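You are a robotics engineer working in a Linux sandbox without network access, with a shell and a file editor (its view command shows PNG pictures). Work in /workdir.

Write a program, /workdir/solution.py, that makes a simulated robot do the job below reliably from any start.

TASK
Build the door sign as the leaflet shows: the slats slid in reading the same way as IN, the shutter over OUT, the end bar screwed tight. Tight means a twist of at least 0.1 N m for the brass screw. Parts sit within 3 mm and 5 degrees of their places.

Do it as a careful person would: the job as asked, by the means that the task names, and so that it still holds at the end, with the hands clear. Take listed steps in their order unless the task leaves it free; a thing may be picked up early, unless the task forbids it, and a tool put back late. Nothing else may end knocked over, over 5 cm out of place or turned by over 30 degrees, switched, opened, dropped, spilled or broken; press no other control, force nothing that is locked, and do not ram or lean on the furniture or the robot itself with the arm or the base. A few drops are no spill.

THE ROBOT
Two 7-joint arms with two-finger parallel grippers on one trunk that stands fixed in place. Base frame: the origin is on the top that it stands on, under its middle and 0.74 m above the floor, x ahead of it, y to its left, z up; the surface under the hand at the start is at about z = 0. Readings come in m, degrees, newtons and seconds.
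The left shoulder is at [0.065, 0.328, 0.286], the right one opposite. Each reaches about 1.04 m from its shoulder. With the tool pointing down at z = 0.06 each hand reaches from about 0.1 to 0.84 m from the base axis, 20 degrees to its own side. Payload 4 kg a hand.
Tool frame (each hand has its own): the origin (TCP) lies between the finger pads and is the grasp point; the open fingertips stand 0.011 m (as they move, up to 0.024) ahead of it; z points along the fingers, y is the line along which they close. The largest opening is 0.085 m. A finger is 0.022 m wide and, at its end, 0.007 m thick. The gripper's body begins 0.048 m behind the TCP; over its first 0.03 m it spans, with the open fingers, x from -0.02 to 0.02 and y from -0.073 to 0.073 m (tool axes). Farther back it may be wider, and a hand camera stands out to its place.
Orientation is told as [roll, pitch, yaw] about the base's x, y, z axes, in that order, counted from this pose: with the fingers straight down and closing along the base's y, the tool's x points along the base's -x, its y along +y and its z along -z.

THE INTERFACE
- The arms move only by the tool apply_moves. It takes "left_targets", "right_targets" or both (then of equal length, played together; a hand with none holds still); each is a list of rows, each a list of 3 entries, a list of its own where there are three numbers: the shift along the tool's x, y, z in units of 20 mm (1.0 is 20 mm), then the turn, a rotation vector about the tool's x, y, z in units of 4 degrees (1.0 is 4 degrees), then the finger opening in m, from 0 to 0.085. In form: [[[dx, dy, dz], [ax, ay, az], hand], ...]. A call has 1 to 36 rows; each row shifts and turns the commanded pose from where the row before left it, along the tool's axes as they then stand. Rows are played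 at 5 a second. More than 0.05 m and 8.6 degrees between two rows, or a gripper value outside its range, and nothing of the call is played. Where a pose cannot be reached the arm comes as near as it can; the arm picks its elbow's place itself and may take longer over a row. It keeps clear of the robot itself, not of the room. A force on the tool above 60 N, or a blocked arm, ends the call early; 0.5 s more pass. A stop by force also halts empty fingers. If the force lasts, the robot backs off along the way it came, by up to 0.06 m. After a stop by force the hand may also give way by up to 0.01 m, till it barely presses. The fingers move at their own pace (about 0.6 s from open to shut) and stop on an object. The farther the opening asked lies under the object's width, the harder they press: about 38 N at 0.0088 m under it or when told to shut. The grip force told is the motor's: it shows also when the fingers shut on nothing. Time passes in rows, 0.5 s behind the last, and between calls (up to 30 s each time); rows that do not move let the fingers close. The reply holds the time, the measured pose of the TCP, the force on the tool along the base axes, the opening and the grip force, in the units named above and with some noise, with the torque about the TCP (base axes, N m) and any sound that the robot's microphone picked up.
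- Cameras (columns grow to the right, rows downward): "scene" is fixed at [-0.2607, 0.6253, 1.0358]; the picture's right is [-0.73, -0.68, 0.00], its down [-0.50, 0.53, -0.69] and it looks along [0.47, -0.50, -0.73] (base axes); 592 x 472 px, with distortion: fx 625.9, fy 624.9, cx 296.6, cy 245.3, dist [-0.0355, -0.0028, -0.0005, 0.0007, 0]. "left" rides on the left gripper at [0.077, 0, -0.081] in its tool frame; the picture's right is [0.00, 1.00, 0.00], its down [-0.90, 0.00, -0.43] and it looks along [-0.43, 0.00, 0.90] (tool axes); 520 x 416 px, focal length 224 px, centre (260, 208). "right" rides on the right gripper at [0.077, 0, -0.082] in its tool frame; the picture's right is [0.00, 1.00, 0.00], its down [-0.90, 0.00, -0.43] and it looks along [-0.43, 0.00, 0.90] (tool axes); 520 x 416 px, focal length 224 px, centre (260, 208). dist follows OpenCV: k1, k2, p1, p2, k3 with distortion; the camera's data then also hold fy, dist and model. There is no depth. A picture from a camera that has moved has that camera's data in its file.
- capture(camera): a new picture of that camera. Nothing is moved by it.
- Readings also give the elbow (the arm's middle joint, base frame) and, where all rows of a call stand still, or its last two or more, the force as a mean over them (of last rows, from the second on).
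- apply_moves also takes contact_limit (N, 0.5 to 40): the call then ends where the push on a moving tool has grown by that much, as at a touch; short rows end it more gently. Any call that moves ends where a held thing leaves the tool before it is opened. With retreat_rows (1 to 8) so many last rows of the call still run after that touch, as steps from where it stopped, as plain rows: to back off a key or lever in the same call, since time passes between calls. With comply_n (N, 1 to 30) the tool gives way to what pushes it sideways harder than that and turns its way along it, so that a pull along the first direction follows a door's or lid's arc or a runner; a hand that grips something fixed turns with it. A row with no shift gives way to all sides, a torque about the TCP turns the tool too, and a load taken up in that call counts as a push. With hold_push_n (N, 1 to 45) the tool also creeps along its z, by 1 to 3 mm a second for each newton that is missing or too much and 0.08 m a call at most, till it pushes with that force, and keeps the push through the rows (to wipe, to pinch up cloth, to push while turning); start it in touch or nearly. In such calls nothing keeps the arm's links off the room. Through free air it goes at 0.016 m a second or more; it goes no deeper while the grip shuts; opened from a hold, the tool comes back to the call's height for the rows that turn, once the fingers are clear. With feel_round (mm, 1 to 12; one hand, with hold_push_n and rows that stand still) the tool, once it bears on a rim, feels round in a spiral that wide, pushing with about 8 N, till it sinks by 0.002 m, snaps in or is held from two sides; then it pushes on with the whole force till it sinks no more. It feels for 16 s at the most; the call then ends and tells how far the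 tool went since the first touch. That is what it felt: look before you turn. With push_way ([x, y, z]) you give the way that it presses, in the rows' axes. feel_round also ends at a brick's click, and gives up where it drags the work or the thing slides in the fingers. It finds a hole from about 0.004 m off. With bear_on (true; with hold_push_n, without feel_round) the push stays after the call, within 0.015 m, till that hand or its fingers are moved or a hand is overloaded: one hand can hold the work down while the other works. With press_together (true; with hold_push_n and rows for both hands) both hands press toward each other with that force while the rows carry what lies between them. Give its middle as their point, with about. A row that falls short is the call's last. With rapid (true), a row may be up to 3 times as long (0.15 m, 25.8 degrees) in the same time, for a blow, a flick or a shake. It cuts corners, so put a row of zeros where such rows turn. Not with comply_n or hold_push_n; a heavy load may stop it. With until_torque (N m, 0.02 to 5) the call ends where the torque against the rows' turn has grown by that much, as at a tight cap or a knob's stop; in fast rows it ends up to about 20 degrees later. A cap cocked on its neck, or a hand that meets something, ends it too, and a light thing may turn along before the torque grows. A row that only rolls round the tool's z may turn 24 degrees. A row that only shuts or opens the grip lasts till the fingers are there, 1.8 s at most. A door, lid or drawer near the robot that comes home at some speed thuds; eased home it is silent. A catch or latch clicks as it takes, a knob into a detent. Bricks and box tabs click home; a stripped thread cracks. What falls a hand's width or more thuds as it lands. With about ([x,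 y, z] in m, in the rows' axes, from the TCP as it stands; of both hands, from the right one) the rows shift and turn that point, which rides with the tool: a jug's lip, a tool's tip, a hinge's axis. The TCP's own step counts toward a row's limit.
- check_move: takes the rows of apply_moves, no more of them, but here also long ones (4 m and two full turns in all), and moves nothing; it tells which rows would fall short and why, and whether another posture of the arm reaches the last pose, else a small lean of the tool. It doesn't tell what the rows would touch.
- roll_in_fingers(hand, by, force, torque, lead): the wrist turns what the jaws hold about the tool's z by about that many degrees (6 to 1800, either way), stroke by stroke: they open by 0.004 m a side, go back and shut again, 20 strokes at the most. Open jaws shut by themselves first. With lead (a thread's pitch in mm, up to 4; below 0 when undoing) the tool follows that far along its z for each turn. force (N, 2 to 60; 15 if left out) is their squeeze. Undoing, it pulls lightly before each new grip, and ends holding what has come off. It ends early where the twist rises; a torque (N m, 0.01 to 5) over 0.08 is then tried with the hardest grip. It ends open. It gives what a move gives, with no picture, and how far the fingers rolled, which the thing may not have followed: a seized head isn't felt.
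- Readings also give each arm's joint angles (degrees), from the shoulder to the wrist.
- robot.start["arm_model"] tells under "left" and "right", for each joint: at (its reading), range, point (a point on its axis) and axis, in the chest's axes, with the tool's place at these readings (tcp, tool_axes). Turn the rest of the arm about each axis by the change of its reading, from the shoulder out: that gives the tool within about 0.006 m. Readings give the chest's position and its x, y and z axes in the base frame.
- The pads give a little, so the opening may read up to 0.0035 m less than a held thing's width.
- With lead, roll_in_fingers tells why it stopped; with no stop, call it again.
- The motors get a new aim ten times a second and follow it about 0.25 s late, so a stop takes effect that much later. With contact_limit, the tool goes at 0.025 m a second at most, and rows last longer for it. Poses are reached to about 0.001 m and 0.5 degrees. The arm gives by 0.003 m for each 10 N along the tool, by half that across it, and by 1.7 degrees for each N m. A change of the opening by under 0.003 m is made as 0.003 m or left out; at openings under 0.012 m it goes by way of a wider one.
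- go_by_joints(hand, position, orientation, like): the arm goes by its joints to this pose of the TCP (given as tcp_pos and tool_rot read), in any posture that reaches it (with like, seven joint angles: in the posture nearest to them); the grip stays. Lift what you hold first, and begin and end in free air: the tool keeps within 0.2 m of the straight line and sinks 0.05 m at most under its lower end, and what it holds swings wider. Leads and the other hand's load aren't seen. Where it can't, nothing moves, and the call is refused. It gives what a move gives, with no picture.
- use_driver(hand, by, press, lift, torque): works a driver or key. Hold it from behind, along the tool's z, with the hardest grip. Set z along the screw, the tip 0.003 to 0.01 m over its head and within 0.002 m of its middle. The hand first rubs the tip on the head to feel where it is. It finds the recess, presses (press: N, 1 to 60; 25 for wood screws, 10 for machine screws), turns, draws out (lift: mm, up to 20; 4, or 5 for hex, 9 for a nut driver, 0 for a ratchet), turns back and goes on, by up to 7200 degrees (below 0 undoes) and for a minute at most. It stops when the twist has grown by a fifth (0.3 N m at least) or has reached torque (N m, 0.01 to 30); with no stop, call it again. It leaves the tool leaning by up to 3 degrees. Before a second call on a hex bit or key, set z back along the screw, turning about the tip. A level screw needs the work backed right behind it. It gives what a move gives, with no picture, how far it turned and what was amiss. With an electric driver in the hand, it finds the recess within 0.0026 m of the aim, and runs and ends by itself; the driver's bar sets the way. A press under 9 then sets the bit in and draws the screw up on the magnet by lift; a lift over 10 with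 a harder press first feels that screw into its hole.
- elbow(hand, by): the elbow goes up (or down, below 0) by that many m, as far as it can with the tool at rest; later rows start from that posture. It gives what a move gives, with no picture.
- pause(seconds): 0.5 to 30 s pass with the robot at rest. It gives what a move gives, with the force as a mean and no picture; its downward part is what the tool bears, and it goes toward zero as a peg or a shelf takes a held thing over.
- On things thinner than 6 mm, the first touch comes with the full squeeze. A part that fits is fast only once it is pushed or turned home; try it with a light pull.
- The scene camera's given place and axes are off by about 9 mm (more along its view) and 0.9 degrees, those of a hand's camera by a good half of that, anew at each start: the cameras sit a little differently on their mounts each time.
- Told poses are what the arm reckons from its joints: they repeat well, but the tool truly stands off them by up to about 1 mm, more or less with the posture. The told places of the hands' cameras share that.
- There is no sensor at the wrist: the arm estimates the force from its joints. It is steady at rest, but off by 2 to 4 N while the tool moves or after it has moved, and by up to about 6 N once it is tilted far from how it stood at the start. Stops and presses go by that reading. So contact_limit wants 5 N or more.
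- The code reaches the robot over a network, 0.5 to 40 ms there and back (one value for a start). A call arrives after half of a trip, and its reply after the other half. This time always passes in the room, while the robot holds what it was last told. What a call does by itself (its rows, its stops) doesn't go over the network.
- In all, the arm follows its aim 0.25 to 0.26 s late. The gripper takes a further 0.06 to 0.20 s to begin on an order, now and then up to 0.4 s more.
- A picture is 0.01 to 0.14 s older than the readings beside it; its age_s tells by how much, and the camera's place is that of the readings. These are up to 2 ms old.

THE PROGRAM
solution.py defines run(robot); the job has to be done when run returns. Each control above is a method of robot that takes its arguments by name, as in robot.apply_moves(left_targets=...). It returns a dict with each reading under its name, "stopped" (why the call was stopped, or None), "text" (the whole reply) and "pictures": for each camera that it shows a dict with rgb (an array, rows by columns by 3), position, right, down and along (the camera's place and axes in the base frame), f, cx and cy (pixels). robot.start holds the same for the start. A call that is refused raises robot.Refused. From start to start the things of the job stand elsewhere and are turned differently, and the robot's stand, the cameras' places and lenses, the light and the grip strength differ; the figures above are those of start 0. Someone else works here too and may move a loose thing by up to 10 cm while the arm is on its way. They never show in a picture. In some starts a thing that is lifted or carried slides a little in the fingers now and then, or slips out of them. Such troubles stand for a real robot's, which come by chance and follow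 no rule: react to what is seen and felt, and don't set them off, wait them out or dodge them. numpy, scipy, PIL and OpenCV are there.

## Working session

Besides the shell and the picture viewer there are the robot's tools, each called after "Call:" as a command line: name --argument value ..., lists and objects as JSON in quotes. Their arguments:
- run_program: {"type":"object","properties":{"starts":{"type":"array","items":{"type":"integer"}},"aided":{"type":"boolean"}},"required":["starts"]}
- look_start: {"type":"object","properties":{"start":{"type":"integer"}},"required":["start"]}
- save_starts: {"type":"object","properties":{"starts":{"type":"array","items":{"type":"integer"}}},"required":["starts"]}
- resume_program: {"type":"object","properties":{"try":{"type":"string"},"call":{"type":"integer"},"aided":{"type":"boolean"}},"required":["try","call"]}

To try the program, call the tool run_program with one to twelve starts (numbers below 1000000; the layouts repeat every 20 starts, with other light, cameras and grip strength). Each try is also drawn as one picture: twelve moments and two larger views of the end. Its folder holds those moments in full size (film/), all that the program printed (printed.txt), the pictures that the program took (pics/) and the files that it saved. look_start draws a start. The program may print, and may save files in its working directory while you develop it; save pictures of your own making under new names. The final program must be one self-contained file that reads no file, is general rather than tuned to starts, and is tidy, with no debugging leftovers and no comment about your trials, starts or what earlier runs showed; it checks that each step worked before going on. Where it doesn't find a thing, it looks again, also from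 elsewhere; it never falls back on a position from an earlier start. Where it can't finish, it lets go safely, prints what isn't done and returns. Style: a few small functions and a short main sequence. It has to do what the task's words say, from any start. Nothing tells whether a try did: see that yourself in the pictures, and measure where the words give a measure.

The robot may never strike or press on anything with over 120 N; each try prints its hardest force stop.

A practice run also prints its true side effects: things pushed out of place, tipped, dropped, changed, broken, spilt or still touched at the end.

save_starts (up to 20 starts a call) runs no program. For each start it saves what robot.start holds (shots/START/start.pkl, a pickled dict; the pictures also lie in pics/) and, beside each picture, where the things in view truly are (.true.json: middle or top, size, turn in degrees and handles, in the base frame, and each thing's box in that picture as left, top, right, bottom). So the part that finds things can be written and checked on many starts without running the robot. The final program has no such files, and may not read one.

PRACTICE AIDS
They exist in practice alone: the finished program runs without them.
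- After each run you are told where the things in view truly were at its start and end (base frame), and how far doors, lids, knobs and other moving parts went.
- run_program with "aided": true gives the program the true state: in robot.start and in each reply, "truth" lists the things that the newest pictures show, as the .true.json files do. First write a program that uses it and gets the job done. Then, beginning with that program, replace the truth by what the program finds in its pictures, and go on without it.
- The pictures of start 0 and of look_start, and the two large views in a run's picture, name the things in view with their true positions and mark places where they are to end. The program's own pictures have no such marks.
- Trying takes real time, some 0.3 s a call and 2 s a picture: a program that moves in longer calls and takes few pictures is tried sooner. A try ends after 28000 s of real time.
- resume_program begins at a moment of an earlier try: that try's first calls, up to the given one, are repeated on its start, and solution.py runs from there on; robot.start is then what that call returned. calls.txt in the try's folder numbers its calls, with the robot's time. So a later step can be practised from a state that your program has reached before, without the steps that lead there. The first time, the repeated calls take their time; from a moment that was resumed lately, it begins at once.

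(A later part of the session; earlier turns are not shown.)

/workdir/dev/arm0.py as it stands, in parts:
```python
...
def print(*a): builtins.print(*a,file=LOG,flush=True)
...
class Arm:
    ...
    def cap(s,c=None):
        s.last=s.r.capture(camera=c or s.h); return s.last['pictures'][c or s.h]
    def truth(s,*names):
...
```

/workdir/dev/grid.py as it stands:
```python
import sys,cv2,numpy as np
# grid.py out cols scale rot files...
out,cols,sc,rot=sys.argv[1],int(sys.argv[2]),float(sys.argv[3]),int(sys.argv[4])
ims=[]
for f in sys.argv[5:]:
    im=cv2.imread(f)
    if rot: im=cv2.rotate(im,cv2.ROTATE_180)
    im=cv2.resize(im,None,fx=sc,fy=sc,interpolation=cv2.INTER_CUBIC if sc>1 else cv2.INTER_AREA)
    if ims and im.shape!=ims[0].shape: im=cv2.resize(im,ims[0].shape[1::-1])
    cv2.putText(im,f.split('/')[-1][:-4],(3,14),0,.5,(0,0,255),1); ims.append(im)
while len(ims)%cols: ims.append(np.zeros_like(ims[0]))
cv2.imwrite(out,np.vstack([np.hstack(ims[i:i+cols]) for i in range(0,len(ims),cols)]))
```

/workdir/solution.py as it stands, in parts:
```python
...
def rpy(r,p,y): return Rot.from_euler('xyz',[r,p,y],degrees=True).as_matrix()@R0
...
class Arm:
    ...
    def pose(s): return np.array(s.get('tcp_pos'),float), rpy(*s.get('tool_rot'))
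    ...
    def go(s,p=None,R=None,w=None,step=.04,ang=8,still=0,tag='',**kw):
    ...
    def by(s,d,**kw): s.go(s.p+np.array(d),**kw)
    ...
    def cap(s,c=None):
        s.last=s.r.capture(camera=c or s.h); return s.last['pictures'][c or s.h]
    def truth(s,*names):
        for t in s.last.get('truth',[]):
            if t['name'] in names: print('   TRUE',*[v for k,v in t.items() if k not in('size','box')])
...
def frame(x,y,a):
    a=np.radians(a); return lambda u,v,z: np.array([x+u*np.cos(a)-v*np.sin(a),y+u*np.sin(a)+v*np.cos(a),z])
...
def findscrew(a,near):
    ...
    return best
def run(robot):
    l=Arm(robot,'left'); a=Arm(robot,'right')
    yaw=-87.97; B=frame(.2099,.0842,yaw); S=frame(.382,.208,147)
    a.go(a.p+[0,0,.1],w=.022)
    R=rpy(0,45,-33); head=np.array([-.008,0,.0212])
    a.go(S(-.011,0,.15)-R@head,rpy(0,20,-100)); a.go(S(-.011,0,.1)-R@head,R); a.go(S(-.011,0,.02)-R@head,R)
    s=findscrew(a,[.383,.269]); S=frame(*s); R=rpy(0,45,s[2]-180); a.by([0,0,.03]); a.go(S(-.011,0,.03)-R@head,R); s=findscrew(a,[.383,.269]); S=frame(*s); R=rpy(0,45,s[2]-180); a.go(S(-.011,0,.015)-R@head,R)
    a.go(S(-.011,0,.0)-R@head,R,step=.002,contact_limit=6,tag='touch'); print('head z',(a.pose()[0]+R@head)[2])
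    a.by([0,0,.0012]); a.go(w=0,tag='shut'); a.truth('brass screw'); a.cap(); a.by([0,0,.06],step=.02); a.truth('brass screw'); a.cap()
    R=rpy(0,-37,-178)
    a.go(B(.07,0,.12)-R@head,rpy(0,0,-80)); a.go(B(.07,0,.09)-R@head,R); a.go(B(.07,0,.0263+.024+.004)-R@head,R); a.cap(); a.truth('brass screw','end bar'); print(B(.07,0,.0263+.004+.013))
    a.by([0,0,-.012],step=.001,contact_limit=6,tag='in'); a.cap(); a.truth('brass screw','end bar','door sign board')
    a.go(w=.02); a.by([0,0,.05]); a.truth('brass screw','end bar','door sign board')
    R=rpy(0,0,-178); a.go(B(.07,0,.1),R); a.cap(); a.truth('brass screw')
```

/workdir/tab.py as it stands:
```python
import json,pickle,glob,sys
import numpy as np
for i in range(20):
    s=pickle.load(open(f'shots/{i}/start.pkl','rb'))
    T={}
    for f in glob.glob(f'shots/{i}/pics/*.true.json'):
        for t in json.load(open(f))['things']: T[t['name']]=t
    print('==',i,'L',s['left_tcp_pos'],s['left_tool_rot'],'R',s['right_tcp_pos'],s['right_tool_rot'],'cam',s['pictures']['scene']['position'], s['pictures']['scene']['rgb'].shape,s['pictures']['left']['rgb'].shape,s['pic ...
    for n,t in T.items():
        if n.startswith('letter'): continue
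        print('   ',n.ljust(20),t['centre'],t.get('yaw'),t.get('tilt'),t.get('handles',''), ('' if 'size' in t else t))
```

```bash
cd /workdir; python tab.py | tail -n +151 | cut -c1-200; ls start0/pics shots/0/pics; python - <<'E'
import pickle
s=pickle.load(open('shots/0/start.pkl','rb'))
print(s.keys()); print(s['arm_model']); print(s['text'][:3000])
E
```

```text
    mug                  [0.65, -0.31, 0.048] 130.0 0 [[0.616, -0.269, 0.056]] 
== 13 L [0.4053, 0.3623, 0.3054] [0.0, -0.1, 0.1] R [0.3766, -0.006, 0.2628] [0.0, -0.1, 0.0] cam [ 0.1291 -0.546   0.5591] (472, 592, 3) (416, 520, 3) 224.2 224.2 [-0.0, 0.0, 0.2858]
    door sign board      [0.28, 0.14, 0.012] -88.0 0  
    name slat            [0.485, 0.167, 0.006] 100.0 0  
    hours slat           [0.41, 0.181, 0.006] -95.0 0  
    shutter              [0.262, -0.028, 0.011] 26.0 0  
    end bar              [0.427, 0.033, 0.008] -78.0 0  
    brass screw          [0.416, -0.038, 0.004] 159.0 82  
    screw holder         [0.418, -0.135, 0.009] -90.0 0  
    cross screwdriver    [0.312, 0.301, 0.015] 177.0 0 [[0.368, 0.298, 0.015]] 
    leaflet              [0.632, 0.07, 0.133] -90.0 0  
    insulating tape      [0.66, 0.51, 0.01] 90.0 0  
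    name board           [0.298, 0.68, 0.013] -90.0 0  
== 14 L [0.4637, 0.284, 0.2438] [0.0, -0.1, 0.0] R [0.4439, -0.123, 0.2953] [0.0, -0.1, 0.0] cam [-0.129   0.3821  0.8551] (472, 592, 3) (416, 520, 3) 224.2 224.2 [-0.0001, -0.0, 0.286]
    door sign board      [0.191, 0.093, 0.012] 99.0 0  
    name slat            [0.459, 0.156, 0.006] -87.0 0  
    hours slat           [0.318, 0.07, 0.006] -102.0 0  
    shutter              [0.313, -0.092, 0.011] 178.0 0  
    end bar              [0.398, -0.004, 0.008] -8.0 0  
    brass screw          [0.475, -0.069, 0.004] -26.0 82  
    leaflet              [0.609, -0.01, 0.133] -87.0 0  
    screw holder         [0.418, -0.135, 0.009] -90.0 0  
    cross screwdriver    [0.222, 0.342, 0.015] -148.0 0 [[0.27, 0.371, 0.015]] 
    insulating tape      [0.66, 0.51, 0.01] 90.0 0  
    mug                  [0.65, -0.31, 0.048] 130.0 0 [[0.616, -0.269, 0.056]] 
== 15 L [0.5082, 0.2763, 0.2573] [0.0, -0.1, 0.0] R [0.4315, -0.1586, 0.3383] [0.0, -0.1, 0.1] cam [-0.2099  0.4533  0.6952] (472, 592, 3) (416, 520, 3) 224.2 224.2 [0.0001, 0.0, 0.2859]
    door sign board      [0.224, 0.078, 0.012] 8.0 0  
    name slat            [0.478, 0.155, 0.006] -92.0 0  
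    hours slat           [0.41, 0.179, 0.006] -85.0 0  
    shutter              [0.2, -0.055, 0.011] 170.0 0  
    end bar              [0.245, -0.205, 0.008] 25.0 0  
    brass screw          [0.317, -0.045, 0.004] 71.0 82  
    leaflet              [0.621, 0.033, 0.133] -89.0 0  
    screw holder         [0.418, -0.135, 0.009] -90.0 0  
    cross screwdriver    [0.271, 0.269, 0.015] -155.0 0 [[0.322, 0.293, 0.015]] 
    insulating tape      [0.66, 0.51, 0.01] 90.0 0  
    mug                  [0.65, -0.31, 0.048] 130.0 0 [[0.616, -0.269, 0.056]] 
== 16 L [0.5405, 0.3904, 0.2511] [-0.1, -0.1, -0.1] R [0.4534, -0.0754, 0.2986] [0.0, 0.0, 0.0] cam [0.1052 0.0431 1.0668] (472, 592, 3) (416, 520, 3) 224.2 224.2 [-0.0, -0.0002, 0.2859]
    door sign board      [0.262, 0.093, 0.012] 89.0 0  
    name slat            [0.434, -0.073, 0.006] -45.0 0  
    hours slat           [0.39, 0.181, 0.006] -76.0 0  
    shutter              [0.31, -0.319, 0.011] -63.0 0  
    end bar              [0.291, -0.16, 0.008] 134.0 0  
    brass screw          [0.267, -0.048, 0.004] -94.0 82  
    insulating tape      [0.66, 0.46, 0.01] 90.0 0  
    leaflet              [0.631, 0.031, 0.133] -89.0 0  
    screw holder         [0.418, -0.185, 0.009] -90.0 0  
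    steel parts dish     [0.64, 0.63, 0.021] 90.0 0  
    cross screwdriver    [0.264, 0.299, 0.015] -179.0 0 [[0.321, 0.3, 0.015]] 
== 17 L [0.4947, 0.2253, 0.3066] [0.1, 0.0, 0.0] R [0.4093, -0.2095, 0.3428] [0.1, -0.1, 0.0] cam [-0.0716  0.3797  0.8524] (472, 592, 3) (416, 520, 3) 224.2 224.2 [-0.0001, 0.0001, 0.2859]
    door sign board      [0.213, 0.015, 0.012] 95.0 0  
    name slat            [0.412, 0.131, 0.006] -94.0 0  
    hours slat           [0.336, 0.038, 0.006] -92.0 0  
    shutter              [0.485, -0.266, 0.011] -92.0 0  
    end bar              [0.422, -0.042, 0.008] -178.0 0  
    brass screw          [0.19, -0.214, 0.004] -155.0 82  
    leaflet              [0.565, 0.085, 0.133] -86.0 0  
    screw holder         [0.368, -0.185, 0.009] -90.0 0  
    cross screwdriver    [0.278, 0.261, 0.015] 177.0 0 [[0.335, 0.258, 0.015]] 
    mug                  [0.6, -0.36, 0.048] 130.0 0 [[0.566, -0.319, 0.056]] 
    insulating tape      [0.61, 0.46, 0.01] 90.0 0  
== 18 L [0.4512, 0.3019, 0.3304] [-0.1, 0.0, 0.0] R [0.4565, -0.0583, 0.2827] [0.0, 0.0, -0.1] cam [0.0235 0.1502 0.993 ] (472, 592, 3) (416, 520, 3) 224.2 224.2 [-0.0, -0.0001, 0.2858]
    door sign board      [0.179, 0.124, 0.012] 85.0 0  
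    name slat            [0.449, 0.158, 0.006] -126.0 0  
    hours slat           [0.315, -0.001, 0.006] -78.0 0  
    shutter              [0.453, -0.221, 0.011] 106.0 0  
    end bar              [0.463, -0.026, 0.008] -175.0 0  
    brass screw          [0.336, -0.193, 0.004] -100.0 82  
    screw holder         [0.418, -0.135, 0.009] -90.0 0  
    leaflet              [0.632, 0.07, 0.133] -90.0 0  
    cross screwdriver    [0.32, 0.295, 0.015] 176.0 0 [[0.377, 0.291, 0.015]] 
    mug                  [0.65, -0.31, 0.048] 130.0 0 [[0.616, -0.269, 0.056]] 
    insulating tape      [0.66, 0.51, 0.01] 90.0 0  
== 19 L [0.4362, 0.1452, 0.2786] [0.0, 0.0, 0.0] R [0.4663, -0.2794, 0.2668] [0.0, 0.0, 0.0] cam [0.0897 0.0628 0.9605] (472, 592, 3) (416, 520, 3) 224.2 224.2 [0.0, 0.0, 0.2859]
    door sign board      [0.234, 0.022, 0.012] -92.0 0  
    name slat            [0.456, 0.109, 0.006] -88.0 0  
    hours slat           [0.35, 0.034, 0.006] -88.0 0  
    shutter              [0.446, -0.14, 0.011] 61.0 0  
    end bar              [0.198, -0.135, 0.008] -94.0 0  
    brass screw          [0.501, -0.05, 0.004] -46.0 82  
    screw holder         [0.418, -0.235, 0.009] -90.0 0  
    leaflet              [0.632, -0.03, 0.133] -90.0 0  
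    mug                  [0.65, -0.41, 0.048] 130.0 0 [[0.616, -0.369, 0.056]] 
    cross screwdriver    [0.244, 0.227, 0.015] 155.0 0 [[0.295, 0.203, 0.015]] 
    insulating tape      [0.66, 0.41, 0.01] 90.0 0  
shots/0/pics:
000_left.json
000_left.png
000_left.true.json
000_right.json
000_right.png
000_right.true.json
000_scene.json
000_scene.png
000_scene.true.json

start0/pics:
000_left.json
000_left.png
000_right.json
000_right.png
000_scene.json
000_scene.png
dict_keys(['stopped', 'text', 'time', 'left_tcp_pos', 'left_tool_rot', 'left_ft_force', 'left_moment', 'left_grip_width', 'left_gripper_force', 'left_joint angles', 'left_elbow', 'right_tcp_pos', 'right_tool_rot', 'right_ft_force', 'right_moment', 'right_grip_width', 'right_gripper_force', 'right_joint angles', 'right_elbow', 'chest position', 'chest axes', 'pictures', 'arm_model'])
{'left': {'at': [117.61, -35.32, 68.53, 104.26, 32.63, 90.3, 126.98], 'range': [[-175.0, 175.0], [-126.0, 126.0], [-175.0, 175.0], [2.0, 145.0], [-175.0, 175.0], [-117.0, 117.0], [-175.0, 175.0]], 'point': [[0.06, 0.33, -0.1283], [0.0648, 0.3275, 0.0], [0.1268, 0.4323, 0.1717], [0.1788, 0.5369, 0.3468], [0.2994, 0.3668, 0.3511], [0.3627, 0.2819, 0.3515], [0.3627, 0.2821, 0.1841]], 'axis': [[0.0, 0.0, -1.0], [0.8861, -0.4634, 0.0], [0.2679, 0.5123, 0.8159], [0.6762, 0.5033, -0.538], [0.5992, -0.8006, 0.0041], [0.8006, 0.5992, 0.0013], [0.0004, 0.0016, -1.0]], 'slides': [False, False, False, False, False, False, False], 'tcp': [0.3627, 0.2823, 0.042], 'tool_axes': [[-1.0, 0.0029, -0.0004], [0.0029, 1.0, 0.0016], [0.0004, 0.0016, -1.0]]}, 'right': {'at': [4.83, 24.95, -34.91, 91.48, 15.06, 68.35, 137.2], 'range': [[-175.0, 175.0], [-126.0, 126.0], [-175.0, 175.0], [2.0, 145.0], [-175.0, 175.0], [-117.0, 117.0], [-175.0, 175.0]], 'point':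 [[0.06, -0.33, -0.1283], [0.0605, -0.3354, 0.0], [0.1494, -0.3342, 0.1908], [0.2341, -0.3218, 0.3831], [0.3724, -0.1852, 0.3077], [0.4445, -0.1182, 0.2686], [0.4444, -0.1181, 0.1011]], 'axis': [[0.0, 0.0, 1.0], [-0.0842, 0.9964, 0.0], [-0.4203, -0.0355, -0.9067], [-0.5861, 0.7735, 0.2414], [-0.6817, -0.6317, 0.3692], [-0.6798, 0.7334, -0.0002], [0.0, 0.0003, 1.0]], 'slides': [False, False, False, False, False, False, False], 'tcp': [0.4444, -0.1182, -0.0409], 'tool_axes': [[-1.0, -0.0005, 0.0001], [-0.0005, 1.0, -0.0003], [0.0, -0.0003, -1.0]]}}
time: 0.0
left_tcp_pos: [0.3626, 0.2823, 0.3278]
left_tool_rot: [0.1, 0.0, -0.1]
left_ft_force: [0.0, 0.0, 0.0]
left_moment: [0.0, 0.0, 0.0]
left_grip_width: 0.0853
left_gripper_force: 0.1
left_joint angles: [117.6, -35.3, 68.5, 104.3, 32.6, 90.3, 127.0]
left_elbow: [0.179, 0.5371, 0.6329]
right_tcp_pos: [0.4443, -0.1181, 0.2448]
right_tool_rot: [0.0, 0.0, 0.0]
right_ft_force: [0.0, 0.0, 0.0]
right_moment: [0.0, 0.0, 0.0]
right_grip_width: 0.0853
right_gripper_force: 0.1
right_joint angles: [4.8, 24.9, -34.9, 91.5, 15.1, 68.3, 137.2]
right_elbow: [0.2339, -0.3222, 0.6689]
chest position: [-0.0002, -0.0001, 0.2858]
chest axes: [[1.0, 0.0004, 0.0], [-0.0004, 1.0, 0.0], [0.0, 0.0, 1.0]]
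```

View /workdir/start0/pics/000_scene.png

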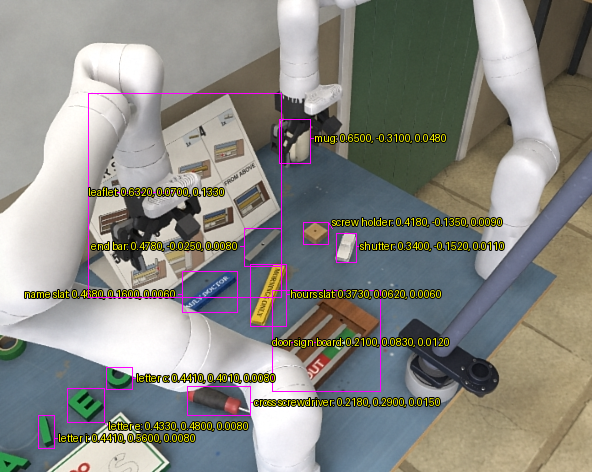

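```bash
cd /workdir; sed -i "s/s.last=s.r.capture(camera=c or s.h); return/s.last={**s.last,**s.r.capture(camera=c or s.h)}; return/" dev/arm0.py solution.py; grep -n "def cap" -A1 solution.py
```

```text
36:    def cap(s,c=None):
37-        s.last={**s.last,**s.r.capture(camera=c or s.h)}; return s.last['pictures'][c or s.h]
```

Call:
resume_program --try "008_start0" --call 81 --aided true

```text
start 0: the program ran to its end; ended at 110 s after 25 calls; force stops 0; side effects: none; picture: runs/011_start0/film.png
truly, at the start (base frame, m): door sign board middle [0.21, 0.083, 0.012], turned -88.0 degrees; name slat middle [0.468, 0.16, 0.006], turned -90.0 degrees; hours slat middle [0.373, 0.062, 0.006], turned 118.0 degrees; shutter middle [0.34, -0.152, 0.011], turned 117.0 degrees; end bar middle [0.478, -0.025, 0.008], turned 7.0 degrees; brass screw middle [0.382, 0.208, 0.004], turned 147.0 degrees; screw holder middle [0.418, -0.135, 0.009], turned -90.0 degrees; leaflet middle [0.632, 0.07, 0.133], turned -90.0 degrees; cross screwdriver middle [0.218, 0.29, 0.015], turned -156.0 degrees; letter c middle [0.441, 0.401, 0.008], turned -104.0 degrees; mug middle [0.65, -0.31, 0.048], turned 130.0 degrees; letter e middle [0.433, 0.48, 0.008], turned -84.0 degrees; letter i middle [0.441, 0.56, 0.008], turned -110.0 degrees
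truly, at the end (base frame, m): door sign board middle [0.21, 0.084, 0.012], turned -88.0 degrees; name slat middle [0.468, 0.16, 0.006], turned -90.0 degrees; hours slat middle [0.373, 0.062, 0.006], turned 118.0 degrees; shutter middle [0.34, -0.152, 0.011], turned 117.0 degrees; end bar middle [0.212, 0.015, 0.018], turned -88.0 degrees; brass screw middle [0.383, 0.269, 0.004], turned 91.0 degrees; cross screwdriver middle [0.218, 0.29, 0.015], turned -156.0 degrees; letter e middle [0.433, 0.48, 0.008], turned -84.0 degrees; letter i middle [0.441, 0.56, 0.008], turned -110.0 degrees; letter c middle [0.441, 0.401, 0.008], turned -104.0 degrees; name board middle [0.298, 0.68, 0.013], turned -90.0 degrees; letter a middle [0.433, 0.64, 0.008], turned -80.0 degrees; letter m middle [0.441, 0.72, 0.008], turned -95.0 degrees; leaflet middle [0.632, 0.07, 0.133], turned -90.0 degrees
```

```bash
cd /workdir; cat runs/011_start0/log.txt | cut -c1-260; ls runs/011_start0/pics
```

```text
 r [212.3  13.7 180.9] err [-0.4  0.4 -0.4] [ 0.1 -0.1 -0.1] F [0.9, -0.3, -0.8] M [0.07, 0.11, 0.03] w 0.0215 0.0 q [ 82  18  21 111  -8  52 -55] t 79.0  []
 r [398.9 196.9 169.3] err [-0.2 -0.  -1.3] [-0.2 -0.2 -0.1] F [-0.5, -0.5, -1.4] M [0.03, -0.31, 0.09] w 0.0215 0.0 q [50 38 -5 82 -8 42 31] t 81.7  []
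 r [397.9 196.9 119.4] err [-1.2 -0.  -1.2] [-0.2 -0.  -0.1] F [-0.1, 0.2, 0.1] M [0.01, 0.03, 0.08] w 0.0215 0.2 q [ 25  69 -39  50  -8  77 105] t 84.1  []
 r [399.7 196.4  40.6] err [ 0.6 -0.5 -0. ] [-0.1  0.1 -0.2] F [0.3, 0.1, 0.9] M [-0.17, 0.05, -0.06] w 0.0215 0.0 q [ 25  76 -38  51  -7  72 109] t 85.0  []
screw [0.38488363 0.2589157 ] -168.93976711217212 0.02509644664874916
 r [399.2 196.5  69.8] err [ 0.1 -0.4 -0.8] [-0.3 -0.2 -0.3] F [1.2, 0.2, 0.0] M [-0.02, 0.2, 0.05] w 0.0215 0.2 q [ 25  73 -38  51  -7  74 107] t 85.7  []
 r [400.4 220.5  62.6] err [ -4.4 -42.3  12. ] [ -0.1  -0.4 -27.9] F [1.1, -0.3, 1.5] M [0.0, 0.07, -0.04] w 0.0215 0.1 q [ 41  90 -37   4  -3 109 114] t 87.3  []
screw [0.38237573 0.2690127 ] -155.1073182008011 0.02493981842814349
 r [399.8 220.8  62.2] err [ -1.  -56.8  26.6] [ -0.   -0.5 -41.2] F [0.5, 0.6, 1.3] M [-0.17, -0.08, -0.06] w 0.0215 0.1 q [ 42  90 -37   1  -3 110 114] t 88.0  []
touch r [391.1 220.8  56.9] err [ -9.7 -56.8  36.3] [  1.6  -1.3 -37.1] F [0.0, 0.7, 0.8] M [-0.15, -0.01, -0.02] w 0.0215 0.0 q [ 43  90 -23   1 -15 111 118] t 91.1  []
head z 0.03625248198935281
 r [391.3 219.4  58.4] err [ 0.2 -1.4  0.3] [0.1 0.1 0.1] F [0.3, -0.5, 0.3] M [-0.01, 0.12, -0.19] w 0.0215 0.2 q [ 42  89 -23   4 -15 110 119] t 91.8  []
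shut r [391.5 219.4  57.5] err [ 0.4 -1.4 -0.6] [0.1 0.1 0.1] F [0.4, -0.3, 0.8] M [-0.02, 0.09, -0.13] w 0.0 30.7 q [ 42  89 -23   4 -15 110 119] t 92.9  []
   TRUE brass screw [0.383, 0.269, 0.004] 91.0 82 [-0.004, 0.012]
 r [390.6 219.1 117.6] err [-0.5 -1.7 -0.5] [ 0.3  0.2 -0.1] F [-0.2, 0.1, 0.5] M [0.01, 0.09, -0.07] w 0.0 30.6 q [ 42  86 -36   2  -3 114 115] t 96.5  []
   TRUE brass screw [0.383, 0.269, 0.004] 91.0 82 [-0.004, 0.012]
 r [232.2  13.9 132. ] err [ 0.7 -1.  -0.1] [0.6 0.1 0.1] F [0.6, 0.0, 0.3] M [0.03, 0.15, -0.09] w 0.0 30.9 q [ 63  24   0 114  -1  42  38] t 99.9  []
 r [231.6  13.8 101.7] err [ 0.1 -1.1 -0.4] [-0.2  0.1 -0.1] F [0.6, 0.1, 0.3] M [-0.09, 0.2, -0.21] w 0.0 30.2 q [ 54  45  15  95 -33  76 -20] t 103.0  []
 r [231.6  13.9  65.8] err [ 0.1 -1.  -0.6] [-0.2  0.2  0. ] F [0.8, -0.9, -0.3] M [0.23, 0.4, -0.16] w 0.0 30.6 q [ 53  49  14  96 -34  72 -18] t 103.7  []
   TRUE end bar [0.212, 0.015, 0.018] -88.0 0 [0.01, 0.026]
   TRUE brass screw [0.383, 0.269, 0.004] 91.0 82 [-0.004, 0.012]
[0.21237959 0.01424393 0.0433    ]
in r [231.7  13.9  54. ] err [ 0.2 -1.  -0.4] [-0.2 -0.   0. ] F [0.0, -0.3, 1.0] M [0.08, 0.05, -0.09] w 0.0 30.5 q [ 53  50  15  96 -35  71 -16] t 106.6  []
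   TRUE door sign board [0.21, 0.084, 0.012] -88.0 0 [0.0, 0.024]
   TRUE end bar [0.212, 0.015, 0.018] -88.0 0 [0.01, 0.026]
   TRUE brass screw [0.383, 0.269, 0.004] 91.0 82 [-0.004, 0.012]
 r [231.7  13.9  53.9] err [ 0.2 -1.  -0.5] [-0.2 -0.   0. ] F [0.0, -0.3, 1.0] M [0.09, 0.05, -0.11] w 0.02 0.1 q [ 53  50  15  96 -35  71 -16] t 107.7  []
 r [231.7  14.  104.6] err [ 0.2 -0.9  0.2] [-0.1 -0.1 -0. ] F [-0.1, 1.3, -0.3] M [-0.17, 0.27, -0.11] w 0.02 0.1 q [ 54  44  15  95 -33  76 -20] t 108.7  []
   TRUE door sign board [0.21, 0.084, 0.012] -88.0 0 [0.0, 0.024]
   TRUE end bar [0.212, 0.015, 0.018] -88.0 0 [0.01, 0.026]
   TRUE brass screw [0.383, 0.269, 0.004] 91.0 82 [-0.004, 0.012]
 r [212.7  12.9 100. ] err [ 0.3 -1.3  0. ] [ 0.2  0.2 -0.1] F [0.7, -0.4, -0.3] M [0.0, 0.22, 0.04] w 0.02 0.1 q [ 86  28  27 118 -20  39 -43] t 110.2  []
   TRUE brass screw [0.383, 0.269, 0.004] 91.0 82 [-0.004, 0.012]
096_right.json
096_right.png
102_right.json
102_right.png
105_right.json
105_right.png
111_right.json
111_right.png
114_right.json
114_right.png
119_right.json
119_right.png
121_right.json
121_right.png
126_right.json
126_right.png
```

```bash
cd /workdir; python dev/grid.py /tmp/g.png 2 1 0 runs/011_start0/pics/096_right.png runs/011_start0/pics/102_right.png runs/011_start0/pics/114_right.png runs/011_start0/pics/126_right.png
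```

```text
(no output)
```

View /tmp/g.png

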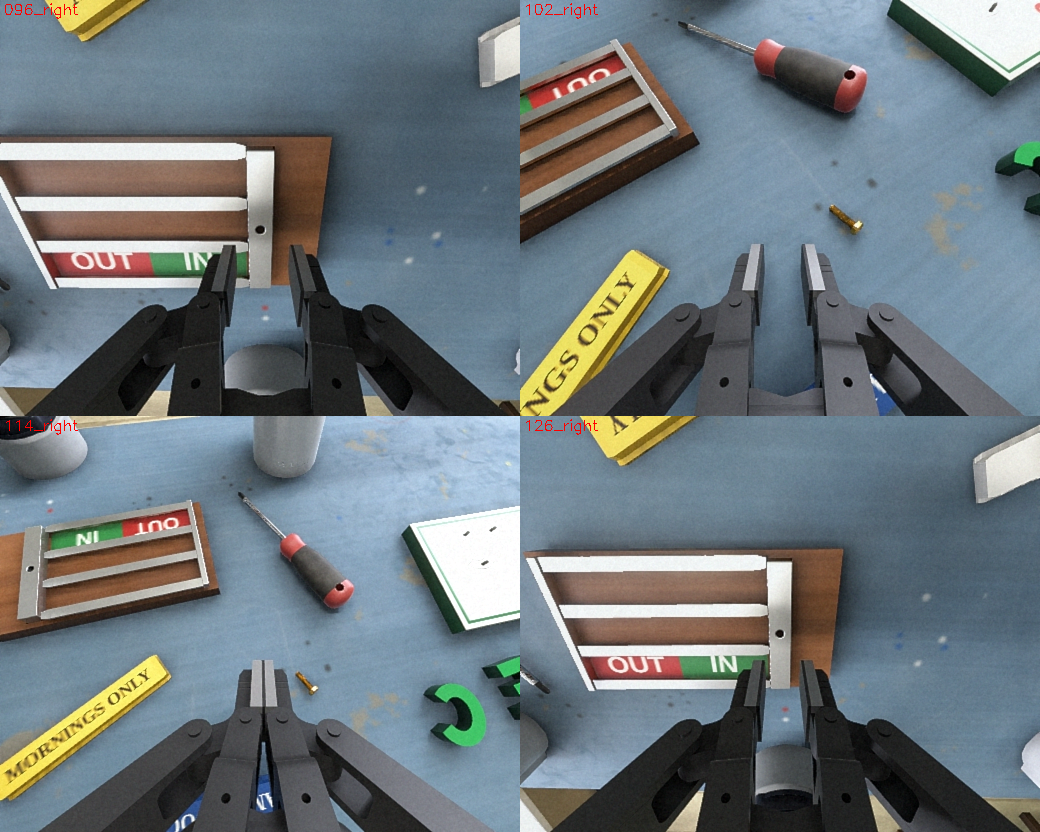

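```bash
cd /workdir; python - <<'E'
s=open('solution.py').read()
s=s[:s.index('def run(robot)')]+'''def run(robot):
    l=Arm(robot,'left'); a=Arm(robot,'right')
    yaw=-87.97; B=frame(.2099,.0842,yaw)
    a.go(a.p+[0,0,.1],w=.022)
    a.go([.36,.22,.12],rpy(0,0,-130)); a.go([.383,.269,.07],rpy(0,0,-150),still=3)
    s=findscrew(a,[.383,.269]); S=frame(*s); R=rpy(0,0,s[2]); print(s)
    a.go(S(-.008,0,.05),R); s=findscrew(a,[.383,.269]); S=frame(*s); R=rpy(0,0,s[2]); print(s)
    a.go(S(-.008,0,.035),R); a.go(S(-.008,0,.0262),R,step=.004); a.go(w=0,tag='shut'); a.by([0,0,.05]); a.cap(); a.truth('brass screw')
    R=rpy(0,0,135); a.go([.33,-.06,.08],R); a.go([.33,-.06,.035]); a.go([.33,-.06,.0265],step=.004); a.go(w=.022); a.by([0,0,.04]); 
    s=findscrew(a,[.33,-.06]); S=frame(*s); a.truth('brass screw'); print(s)
    R=rpy(0,45,s[2]-180); head=np.array([-.008,0,.0212])
    a.go(S(-.011,0,.08)-R@head,rpy(0,0,-130)); a.go(S(-.011,0,.06)-R@head,R); a.go(S(-.011,0,.03)-R@head,R)
    s=findscrew(a,[.33,-.06]); S=frame(*s); R=rpy(0,45,s[2]-180); a.go(S(-.011,0,.015)-R@head,R)
    a.go(S(-.011,0,.0)-R@head,R,step=.002,contact_limit=6,tag='touch'); print('head z',(a.pose()[0]+R@head)[2])
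    a.by([0,0,.0012]); a.cap(); a.go(w=0,tag='shut'); a.truth('brass screw'); a.cap(); a.by([0,0,.06],step=.02); a.truth('brass screw'); a.cap()
    R=rpy(0,-37,-178)
    a.go(B(.07,0,.12)-R@head,rpy(0,0,-80)); a.go(B(.07,0,.09)-R@head,R); a.go(B(.07,0,.0263+.024+.004)-R@head,R); a.cap(); a.truth('brass screw','end bar'); print(B(.07,0,.0263+.004+.013))
    a.by([0,0,-.012],step=.001,contact_limit=6,tag='in'); a.cap(); a.truth('brass screw','end bar','door sign board')
    a.go(w=.02); a.by([0,0,.05]); a.cap(); a.truth('brass screw','end bar','door sign board')
    R=rpy(0,0,-178); a.go(B(.07,0,.1),R); a.cap(); a.truth('brass screw')
'''
open('solution.py','w').write(s)
E
```

```text
(no output)
```

Call:
resume_program --try "008_start0" --call 81 --aided true

```text
start 0: the program ran to its end; ended at 121 s after 40 calls; force stops 0; side effects: none; picture: runs/012_start0/film.png
truly, at the start (base frame, m): door sign board middle [0.21, 0.083, 0.012], turned -88.0 degrees; name slat middle [0.468, 0.16, 0.006], turned -90.0 degrees; hours slat middle [0.373, 0.062, 0.006], turned 118.0 degrees; shutter middle [0.34, -0.152, 0.011], turned 117.0 degrees; end bar middle [0.478, -0.025, 0.008], turned 7.0 degrees; brass screw middle [0.382, 0.208, 0.004], turned 147.0 degrees; screw holder middle [0.418, -0.135, 0.009], turned -90.0 degrees; leaflet middle [0.632, 0.07, 0.133], turned -90.0 degrees; cross screwdriver middle [0.218, 0.29, 0.015], turned -156.0 degrees; letter c middle [0.441, 0.401, 0.008], turned -104.0 degrees; mug middle [0.65, -0.31, 0.048], turned 130.0 degrees; letter e middle [0.433, 0.48, 0.008], turned -84.0 degrees; letter i middle [0.441, 0.56, 0.008], turned -110.0 degrees
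truly, at the end (base frame, m): door sign board middle [0.21, 0.084, 0.012], turned -88.0 degrees; name slat middle [0.468, 0.16, 0.006], turned -90.0 degrees; hours slat middle [0.373, 0.062, 0.006], turned 118.0 degrees; shutter middle [0.34, -0.152, 0.011], turned 117.0 degrees; end bar middle [0.212, 0.015, 0.018], turned -88.0 degrees; brass screw middle [0.221, 0.015, 0.03], turned -120.0 degrees; cross screwdriver middle [0.218, 0.29, 0.015], turned -156.0 degrees; letter e middle [0.433, 0.48, 0.008], turned -84.0 degrees; letter i middle [0.441, 0.56, 0.008], turned -110.0 degrees; letter c middle [0.441, 0.401, 0.008], turned -104.0 degrees; name board middle [0.298, 0.68, 0.013], turned -90.0 degrees; letter a middle [0.433, 0.64, 0.008], turned -80.0 degrees; leaflet middle [0.632, 0.07, 0.133], turned -90.0 degrees; letter m middle [0.441, 0.72, 0.008], turned -95.0 degrees
```

```bash
cd /workdir; d=$(ls -d runs/* | tail -1); cat $d/log.txt | cut -c1-200; ls $d/pics/*.png; python dev/grid.py /tmp/g.png 3 1 0 $(ls $d/pics/*.png | tail -9)
```

```text
 r [212.3  13.7 180.9] err [-0.4  0.4 -0.4] [ 0.1 -0.1 -0.1] F [0.9, -0.3, -0.8] M [0.07, 0.11, 0.03] w 0.0215 0.0 q [ 82  18  21 111  -8  52 -55] t 79.0  []
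 r [360.3 219.4 118.9] err [ 0.3 -0.6 -1.1] [-0.4 -0.3 -0.1] F [0.6, 0.1, 0.1] M [0.01, 0.06, 0.0] w 0.0215 0.1 q [65 52  8 59 -6 69 -8] t 80.9  []
 r [382.9 268.4  68.2] err [-0.1 -0.6 -1.8] [-0.5 -0.2  0.1] F [-0.5, -0.3, 0.1] M [0.02, 0.04, 0.0] w 0.0215 0.1 q [ 66  65  12  42 -11  74 -27] t 82.6  []
screw [0.38220549 0.20748433] 140.41016227658582 0.02490831841295476
(np.float64(0.3822054891775352), np.float64(0.20748433076112627), np.float64(140.41016227658582))
 r [388.2 202.   50.1] err [-0.2 -0.4  0.1] [ 0.1 -0.1 -0.1] F [-0.4, 0.8, 0.1] M [-0.27, 0.07, -0.05] w 0.0215 0.0 q [ 70  58  26  64 -25  63 -83] t 85.0  []
screw [0.38488666 0.27026374] -147.20293196755512 0.02016372908615163
(np.float64(0.38488665574510655), np.float64(0.27026374430523303), np.float64(-147.20293196755512))
 r [392.5 274.4  34.3] err [ 0.9 -0.2 -0.7] [-0.2 -0.   0.1] F [0.8, -0.3, 0.4] M [0.06, 0.1, 0.04] w 0.0215 0.0 q [ 64  68  11  40 -11  73 -24] t 87.7  []
 r [392.  274.5  25.4] err [ 0.4 -0.1 -0.8] [-0.2 -0.1  0.1] F [0.7, -0.7, 0.1] M [0.04, 0.2, 0.07] w 0.0215 0.1 q [ 64  69  11  40 -11  72 -24] t 88.8  []
shut r [392.  274.4  25.3] err [ 0.4 -0.2 -0.9] [-0.2 -0.1  0.1] F [0.8, -0.7, 0.2] M [0.04, 0.2, 0.05] w 0.0107 37.9 q [ 64  69  11  40 -11  72 -24] t 89.9  []
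 r [391.5 274.3  75.2] err [-0.1 -0.3 -1. ] [-0.3 -0.1  0.1] F [0.3, 1.1, -0.3] M [-0.17, 0.01, -0.08] w 0.0107 37.6 q [ 64  66  11  38 -10  77 -25] t 90.8  []
   TRUE brass screw [0.382, 0.269, 0.054] 93.0 82 [0.046, 0.062]
 r [328.4 -60.9  80. ] err [-1.6 -0.9  0. ] [-0.1 -0.2 -0.4] F [-0.2, 0.8, -0.1] M [-0.18, 0.05, -0.07] w 0.0107 37.6 q [ 67  32  31 118 -26  37 -64] t 93.4  []
 r [329.3 -60.3  35.1] err [-0.7 -0.3  0.1] [-0.1 -0.1 -0.2] F [-0.3, 1.0, 1.8] M [-0.11, 0.08, 0.02] w 0.0107 38.0 q [ 63  37  26 120 -31  30 -60] t 94.3  []
 r [329.7 -60.3  27. ] err [-0.3 -0.3  0.5] [-0.1 -0.2 -0.2] F [0.4, 0.1, 1.9] M [-0.01, 0.23, 0.01] w 0.0107 37.9 q [ 62  38  24 120 -32  28 -59] t 95.4  []
 r [329.7 -60.3  27. ] err [-0.3 -0.3  0.5] [-0.1 -0.2 -0.2] F [0.4, 0.2, 2.0] M [-0.03, 0.22, 0.0] w 0.0223 0.0 q [ 62  38  24 120 -32  28 -59] t 96.3  []
 r [329.  -60.4  66.9] err [-1.  -0.4  0.4] [-0.  -0.1 -0.2] F [0.6, -0.2, -1.0] M [0.05, 0.07, -0.1] w 0.0223 0.0 q [ 66  33  29 118 -28  35 -63] t 97.2  []
screw [ 0.32344417 -0.05390177] 129.55646598491802 0.025874384355727642
   TRUE brass screw [0.323, -0.052, 0.004] 14.0 82 [-0.004, 0.012]
(np.float64(0.32344417095597916), np.float64(-0.05390176655413403), np.float64(129.55646598491802))
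 r [336.4 -69.5 100.8] err [0.  0.1 0.2] [-0.2 -0.4 -0. ] F [-0.1, 0.6, 0.3] M [-0.07, 0.01, -0.13] w 0.0223 0.0 q [ 46  27   3 116  -2  37   9] t 100.2  []
 r [336.4 -69.4  80.6] err [ 0.   0.2 -0. ] [-0.  -0.1 -0.2] F [1.8, 0.3, -0.2] M [-0.03, 0.11, 0.18] w 0.0223 0.1 q [-21  60 -54 110   3  42 106] t 103.2  []
 r [335.2 -69.6  50.1] err [-1.2 -0.  -0.5] [ 0.  -0.1 -0.2] F [0.9, 0.6, 0.4] M [0.05, 0.01, 0.19] w 0.0223 0.0 q [-20  64 -51 110   5  39 107] t 103.9  []
screw [ 0.32285701 -0.05309397] 129.61561338818532 0.02462271398641809
 r [335.2 -68.4  35.3] err [-0.6  0.4 -0.3] [ 0.  -0.1 -0.3] F [0.5, 0.7, -0.6] M [-0.02, 0.04, 0.21] w 0.0223 0.0 q [-19  65 -50 110   6  38 108] t 104.7  []
touch r [335.5 -68.6  24.7] err [-0.3  0.2  4.1] [-0.  -0.1 -0.4] F [0.8, -0.9, 1.2] M [0.01, -0.03, 0.1] w 0.0223 0.1 q [-19  66 -50 110   7  37 108] t 106.9 stopped in row 8 (right hand): the force 
head z 0.004052481989352812
 r [335.7 -68.6  25.8] err [ 0.2  0.  -0.1] [0.  0.  0.1] F [0.6, -0.3, 0.3] M [-0.04, -0.01, 0.15] w 0.0223 0.1 q [-19  66 -50 110   7  37 108] t 107.6  []
shut r [335.7 -68.5  25.7] err [ 0.2  0.1 -0.2] [0.  0.  0.1] F [0.6, -0.3, 0.3] M [-0.04, 0.0, 0.16] w 0.0107 37.7 q [-19  66 -50 110   7  37 108] t 108.7  []
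   TRUE brass screw [0.322, -0.053, 0.004] 1.0 81 [-0.004, 0.013]
 r [335.2 -68.7  86. ] err [-0.3 -0.1  0.1] [0.  0.  0.1] F [1.1, 1.1, -0.5] M [-0.05, -0.01, 0.23] w 0.0104 37.6 q [-21  60 -54 110   4  43 105] t 109.9  []
   TRUE brass screw [0.322, -0.053, 0.063] -8.0 76 [0.053, 0.072]
 r [230.6  14.5 131.6] err [-0.9 -0.4 -0.5] [-0.1 -0.4  0.3] F [-0.7, 0.0, 0.4] M [0.05, 0.02, -0.1] w 0.0104 37.4 q [ 56  24 -11 113   7  43  30] t 112.0  []
 r [230.9  14.4 101.8] err [-0.6 -0.5 -0.3] [-0.1 -0.4  0.1] F [0.5, -0.5, 0.9] M [-0.02, 0.2, -0.22] w 0.0104 37.5 q [ 48  44   5  95 -28  73 -25] t 115.1  []
 r [230.8  14.9  66.4] err [-0.7 -0.  -0. ] [ 0.  -0.4  0.2] F [-0.3, -0.3, 1.2] M [0.07, 0.02, -0.14] w 0.0104 37.4 q [ 48  48   5  96 -29  69 -23] t 115.8  []
   TRUE end bar [0.212, 0.015, 0.018] -88.0 0 [0.01, 0.026]
   TRUE brass screw [0.211, 0.014, 0.043] -165.0 6 [0.029, 0.056]
[0.21237959 0.01424393 0.0433    ]
in r [231.3  14.7  62.6] err [-0.2 -0.2  8.2] [-0.1 -0.2  0.3] F [-0.8, 0.3, 2.4] M [-0.08, -0.02, -0.06] w 0.0104 38.2 q [ 47  49   5  95 -29  69 -23] t 118.0 stopped in row 8 (right hand): the force
   TRUE door sign board [0.21, 0.084, 0.012] -88.0 0 [0.0, 0.024]
   TRUE end bar [0.212, 0.015, 0.018] -88.0 0 [0.01, 0.026]
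   TRUE brass screw [0.211, 0.014, 0.039] -165.0 6 [0.025, 0.052]
 r [231.3  14.6  62.4] err [ 0.  -0.1 -0.2] [-0.   0.1 -0. ] F [-0.7, 0.5, 1.5] M [-0.09, -0.04, -0.07] w 0.0197 0.1 q [ 47  49   5  95 -29  69 -23] t 118.9  []
 r [230.7  13.9 112.6] err [-0.6 -0.8  0. ] [ 0.  -0.1 -0. ] F [-0.1, 0.1, 0.1] M [0.01, 0.16, -0.17] w 0.0197 0.0 q [ 48  43   5  95 -28  74 -26] t 119.8  []
   TRUE door sign board [0.21, 0.084, 0.012] -88.0 0 [0.0, 0.024]
   TRUE end bar [0.212, 0.015, 0.018] -88.0 0 [0.01, 0.026]
   TRUE brass screw [0.221, 0.015, 0.03] -120.0 79 [0.021, 0.039]
 r [212.6  14.   99.5] err [ 0.2 -0.2 -0.5] [-0.1  0.4 -0.1] F [1.1, 1.0, 0.4] M [-0.25, 0.24, -0.08] w 0.0197 0.1 q [ 77  27  16 117 -12  38 -52] t 121.3  []
   TRUE brass screw [0.221, 0.015, 0.03] -120.0 79 [0.021, 0.039]
runs/012_start0/pics/096_right.png
runs/012_start0/pics/100_right.png
runs/012_start0/pics/103_right.png
runs/012_start0/pics/109_right.png
runs/012_start0/pics/116_right.png
runs/012_start0/pics/121_right.png
runs/012_start0/pics/125_right.png
runs/012_start0/pics/128_right.png
runs/012_start0/pics/130_right.png
runs/012_start0/pics/135_right.png
runs/012_start0/pics/137_right.png
runs/012_start0/pics/140_right.png
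runs/012_start0/pics/143_right.png
```

```bash
cd /workdir; python - <<'E'
import cv2,numpy as np
ims=[]
for n in (103,109,121,125,128,130,135,137,143):
    im=cv2.imread(f'runs/012_start0/pics/{n}_right.png')[150:310,180:340]
    im=cv2.resize(im,None,fx=2.3,fy=2.3,interpolation=cv2.INTER_CUBIC); cv2.putText(im,str(n),(4,16),0,.6,(0,0,255),2); ims.append(im)
cv2.imwrite('/tmp/g.png',np.vstack([np.hstack(ims[i:i+3]) for i in (0,3,6)]))
E
```

```text
(no output)
```

View /tmp/g.png

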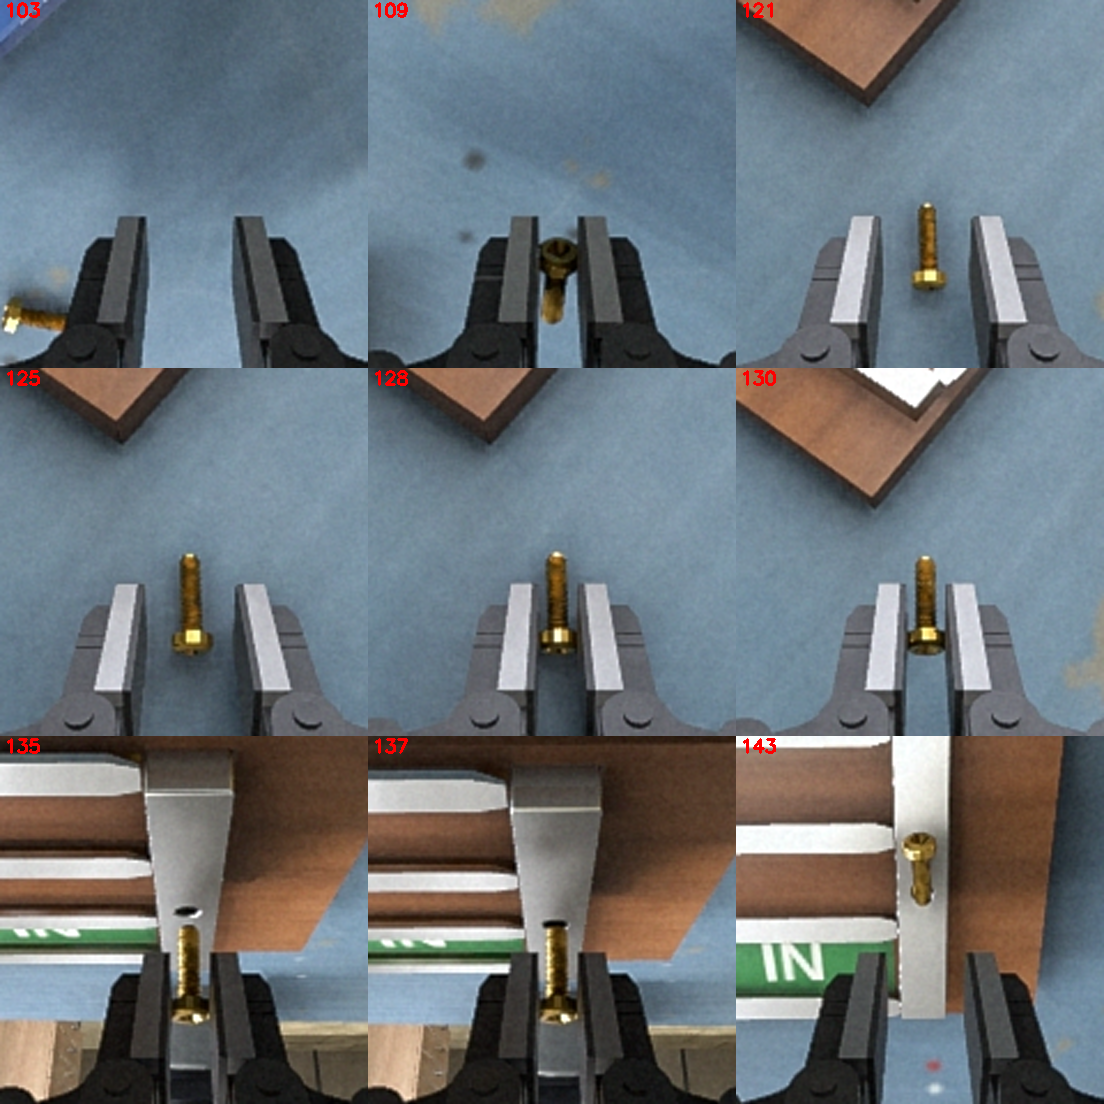

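```bash
cd /workdir
python - <<'E'
s=open('solution.py').read()
s=s[:s.index('def run(robot)')]+'''def run(robot):
    a=Arm(robot,'right'); a.w=.022
    s=(.323,-.0535,129.6)
    for k,(pitch,lift,wait) in enumerate([(45,.0012,0),(45,.0012,0),(45,.0005,0),(50,.0006,0),(50,.0006,0),(50,.0012,5),(55,.0006,0),(55,.0006,0)]):
        S=frame(*s); R=rpy(0,pitch,s[2]-180); t=np.radians(pitch); head=np.array([-.011+.0042*np.sin(t),0,.0242-.0042*np.cos(t)])
        if k==0: a.go(S(-.011,0,.08)-R@head,rpy(0,0,-130),tag='#'); a.go(S(-.011,0,.06)-R@head,R,tag='#')
        a.go(S(-.011,0,.02)-R@head,R,tag='#')
        s=findscrew(a,s[:2]); S=frame(*s); R=rpy(0,pitch,s[2]-180); a.go(S(-.011,0,.01)-R@head,R,tag='#')
        a.go(S(-.011,0,.0)-R@head,R,step=.002,contact_limit=6,tag='#touch'); print('==',pitch,lift,'head z',(a.pose()[0]+R@head)[2])
        a.by([0,0,lift],tag='#'); a.go(w=0,still=wait,tag='shut'); a.cap(); a.truth('brass screw'); a.by([0,0,.06],step=.02); a.cap(); a.truth('brass screw')
        a.by([0,0,-.052],step=.02,tag='#'); a.by([0,0,-.007],step=.002,tag='#'); a.truth('brass screw'); a.go(w=.022,tag='#'); a.by([0,0,.02],tag='#')
'''
open('solution.py','w').write(s)
E
```

```text
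(no output)
```

Call:
resume_program --try "012_start0" --call 100 --aided true

```text
start 0: the program ran to its end; ended at 192 s after 106 calls; force stops 0; side effects: none; picture: runs/013_start0/film.png
truly, at the start (base frame, m): door sign board middle [0.21, 0.083, 0.012], turned -88.0 degrees; name slat middle [0.468, 0.16, 0.006], turned -90.0 degrees; hours slat middle [0.373, 0.062, 0.006], turned 118.0 degrees; shutter middle [0.34, -0.152, 0.011], turned 117.0 degrees; end bar middle [0.478, -0.025, 0.008], turned 7.0 degrees; brass screw middle [0.382, 0.208, 0.004], turned 147.0 degrees; screw holder middle [0.418, -0.135, 0.009], turned -90.0 degrees; leaflet middle [0.632, 0.07, 0.133], turned -90.0 degrees; cross screwdriver middle [0.218, 0.29, 0.015], turned -156.0 degrees; letter c middle [0.441, 0.401, 0.008], turned -104.0 degrees; mug middle [0.65, -0.31, 0.048], turned 130.0 degrees; letter e middle [0.433, 0.48, 0.008], turned -84.0 degrees; letter i middle [0.441, 0.56, 0.008], turned -110.0 degrees
truly, at the end (base frame, m): door sign board middle [0.21, 0.084, 0.012], turned -88.0 degrees; name slat middle [0.468, 0.16, 0.006], turned -90.0 degrees; hours slat middle [0.373, 0.062, 0.006], turned 118.0 degrees; shutter middle [0.34, -0.152, 0.011], turned 117.0 degrees; end bar middle [0.212, 0.015, 0.018], turned -88.0 degrees; brass screw middle [0.326, -0.061, 0.004], turned 11.0 degrees; screw holder middle [0.418, -0.135, 0.009], turned -90.0 degrees; leaflet middle [0.632, 0.07, 0.133], turned -90.0 degrees; letter e middle [0.433, 0.48, 0.008], turned -84.0 degrees; letter i middle [0.441, 0.56, 0.008], turned -110.0 degrees; letter c middle [0.441, 0.401, 0.008], turned -104.0 degrees; name board middle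 [0.298, 0.68, 0.013], turned -90.0 degrees; letter a middle [0.433, 0.64, 0.008], turned -80.0 degrees; cross screwdriver middle [0.218, 0.29, 0.015], turned -156.0 degrees; mug middle [0.65, -0.31, 0.048], turned 130.0 degrees; letter m middle [0.441, 0.72, 0.008], turned -95.0 degrees
```

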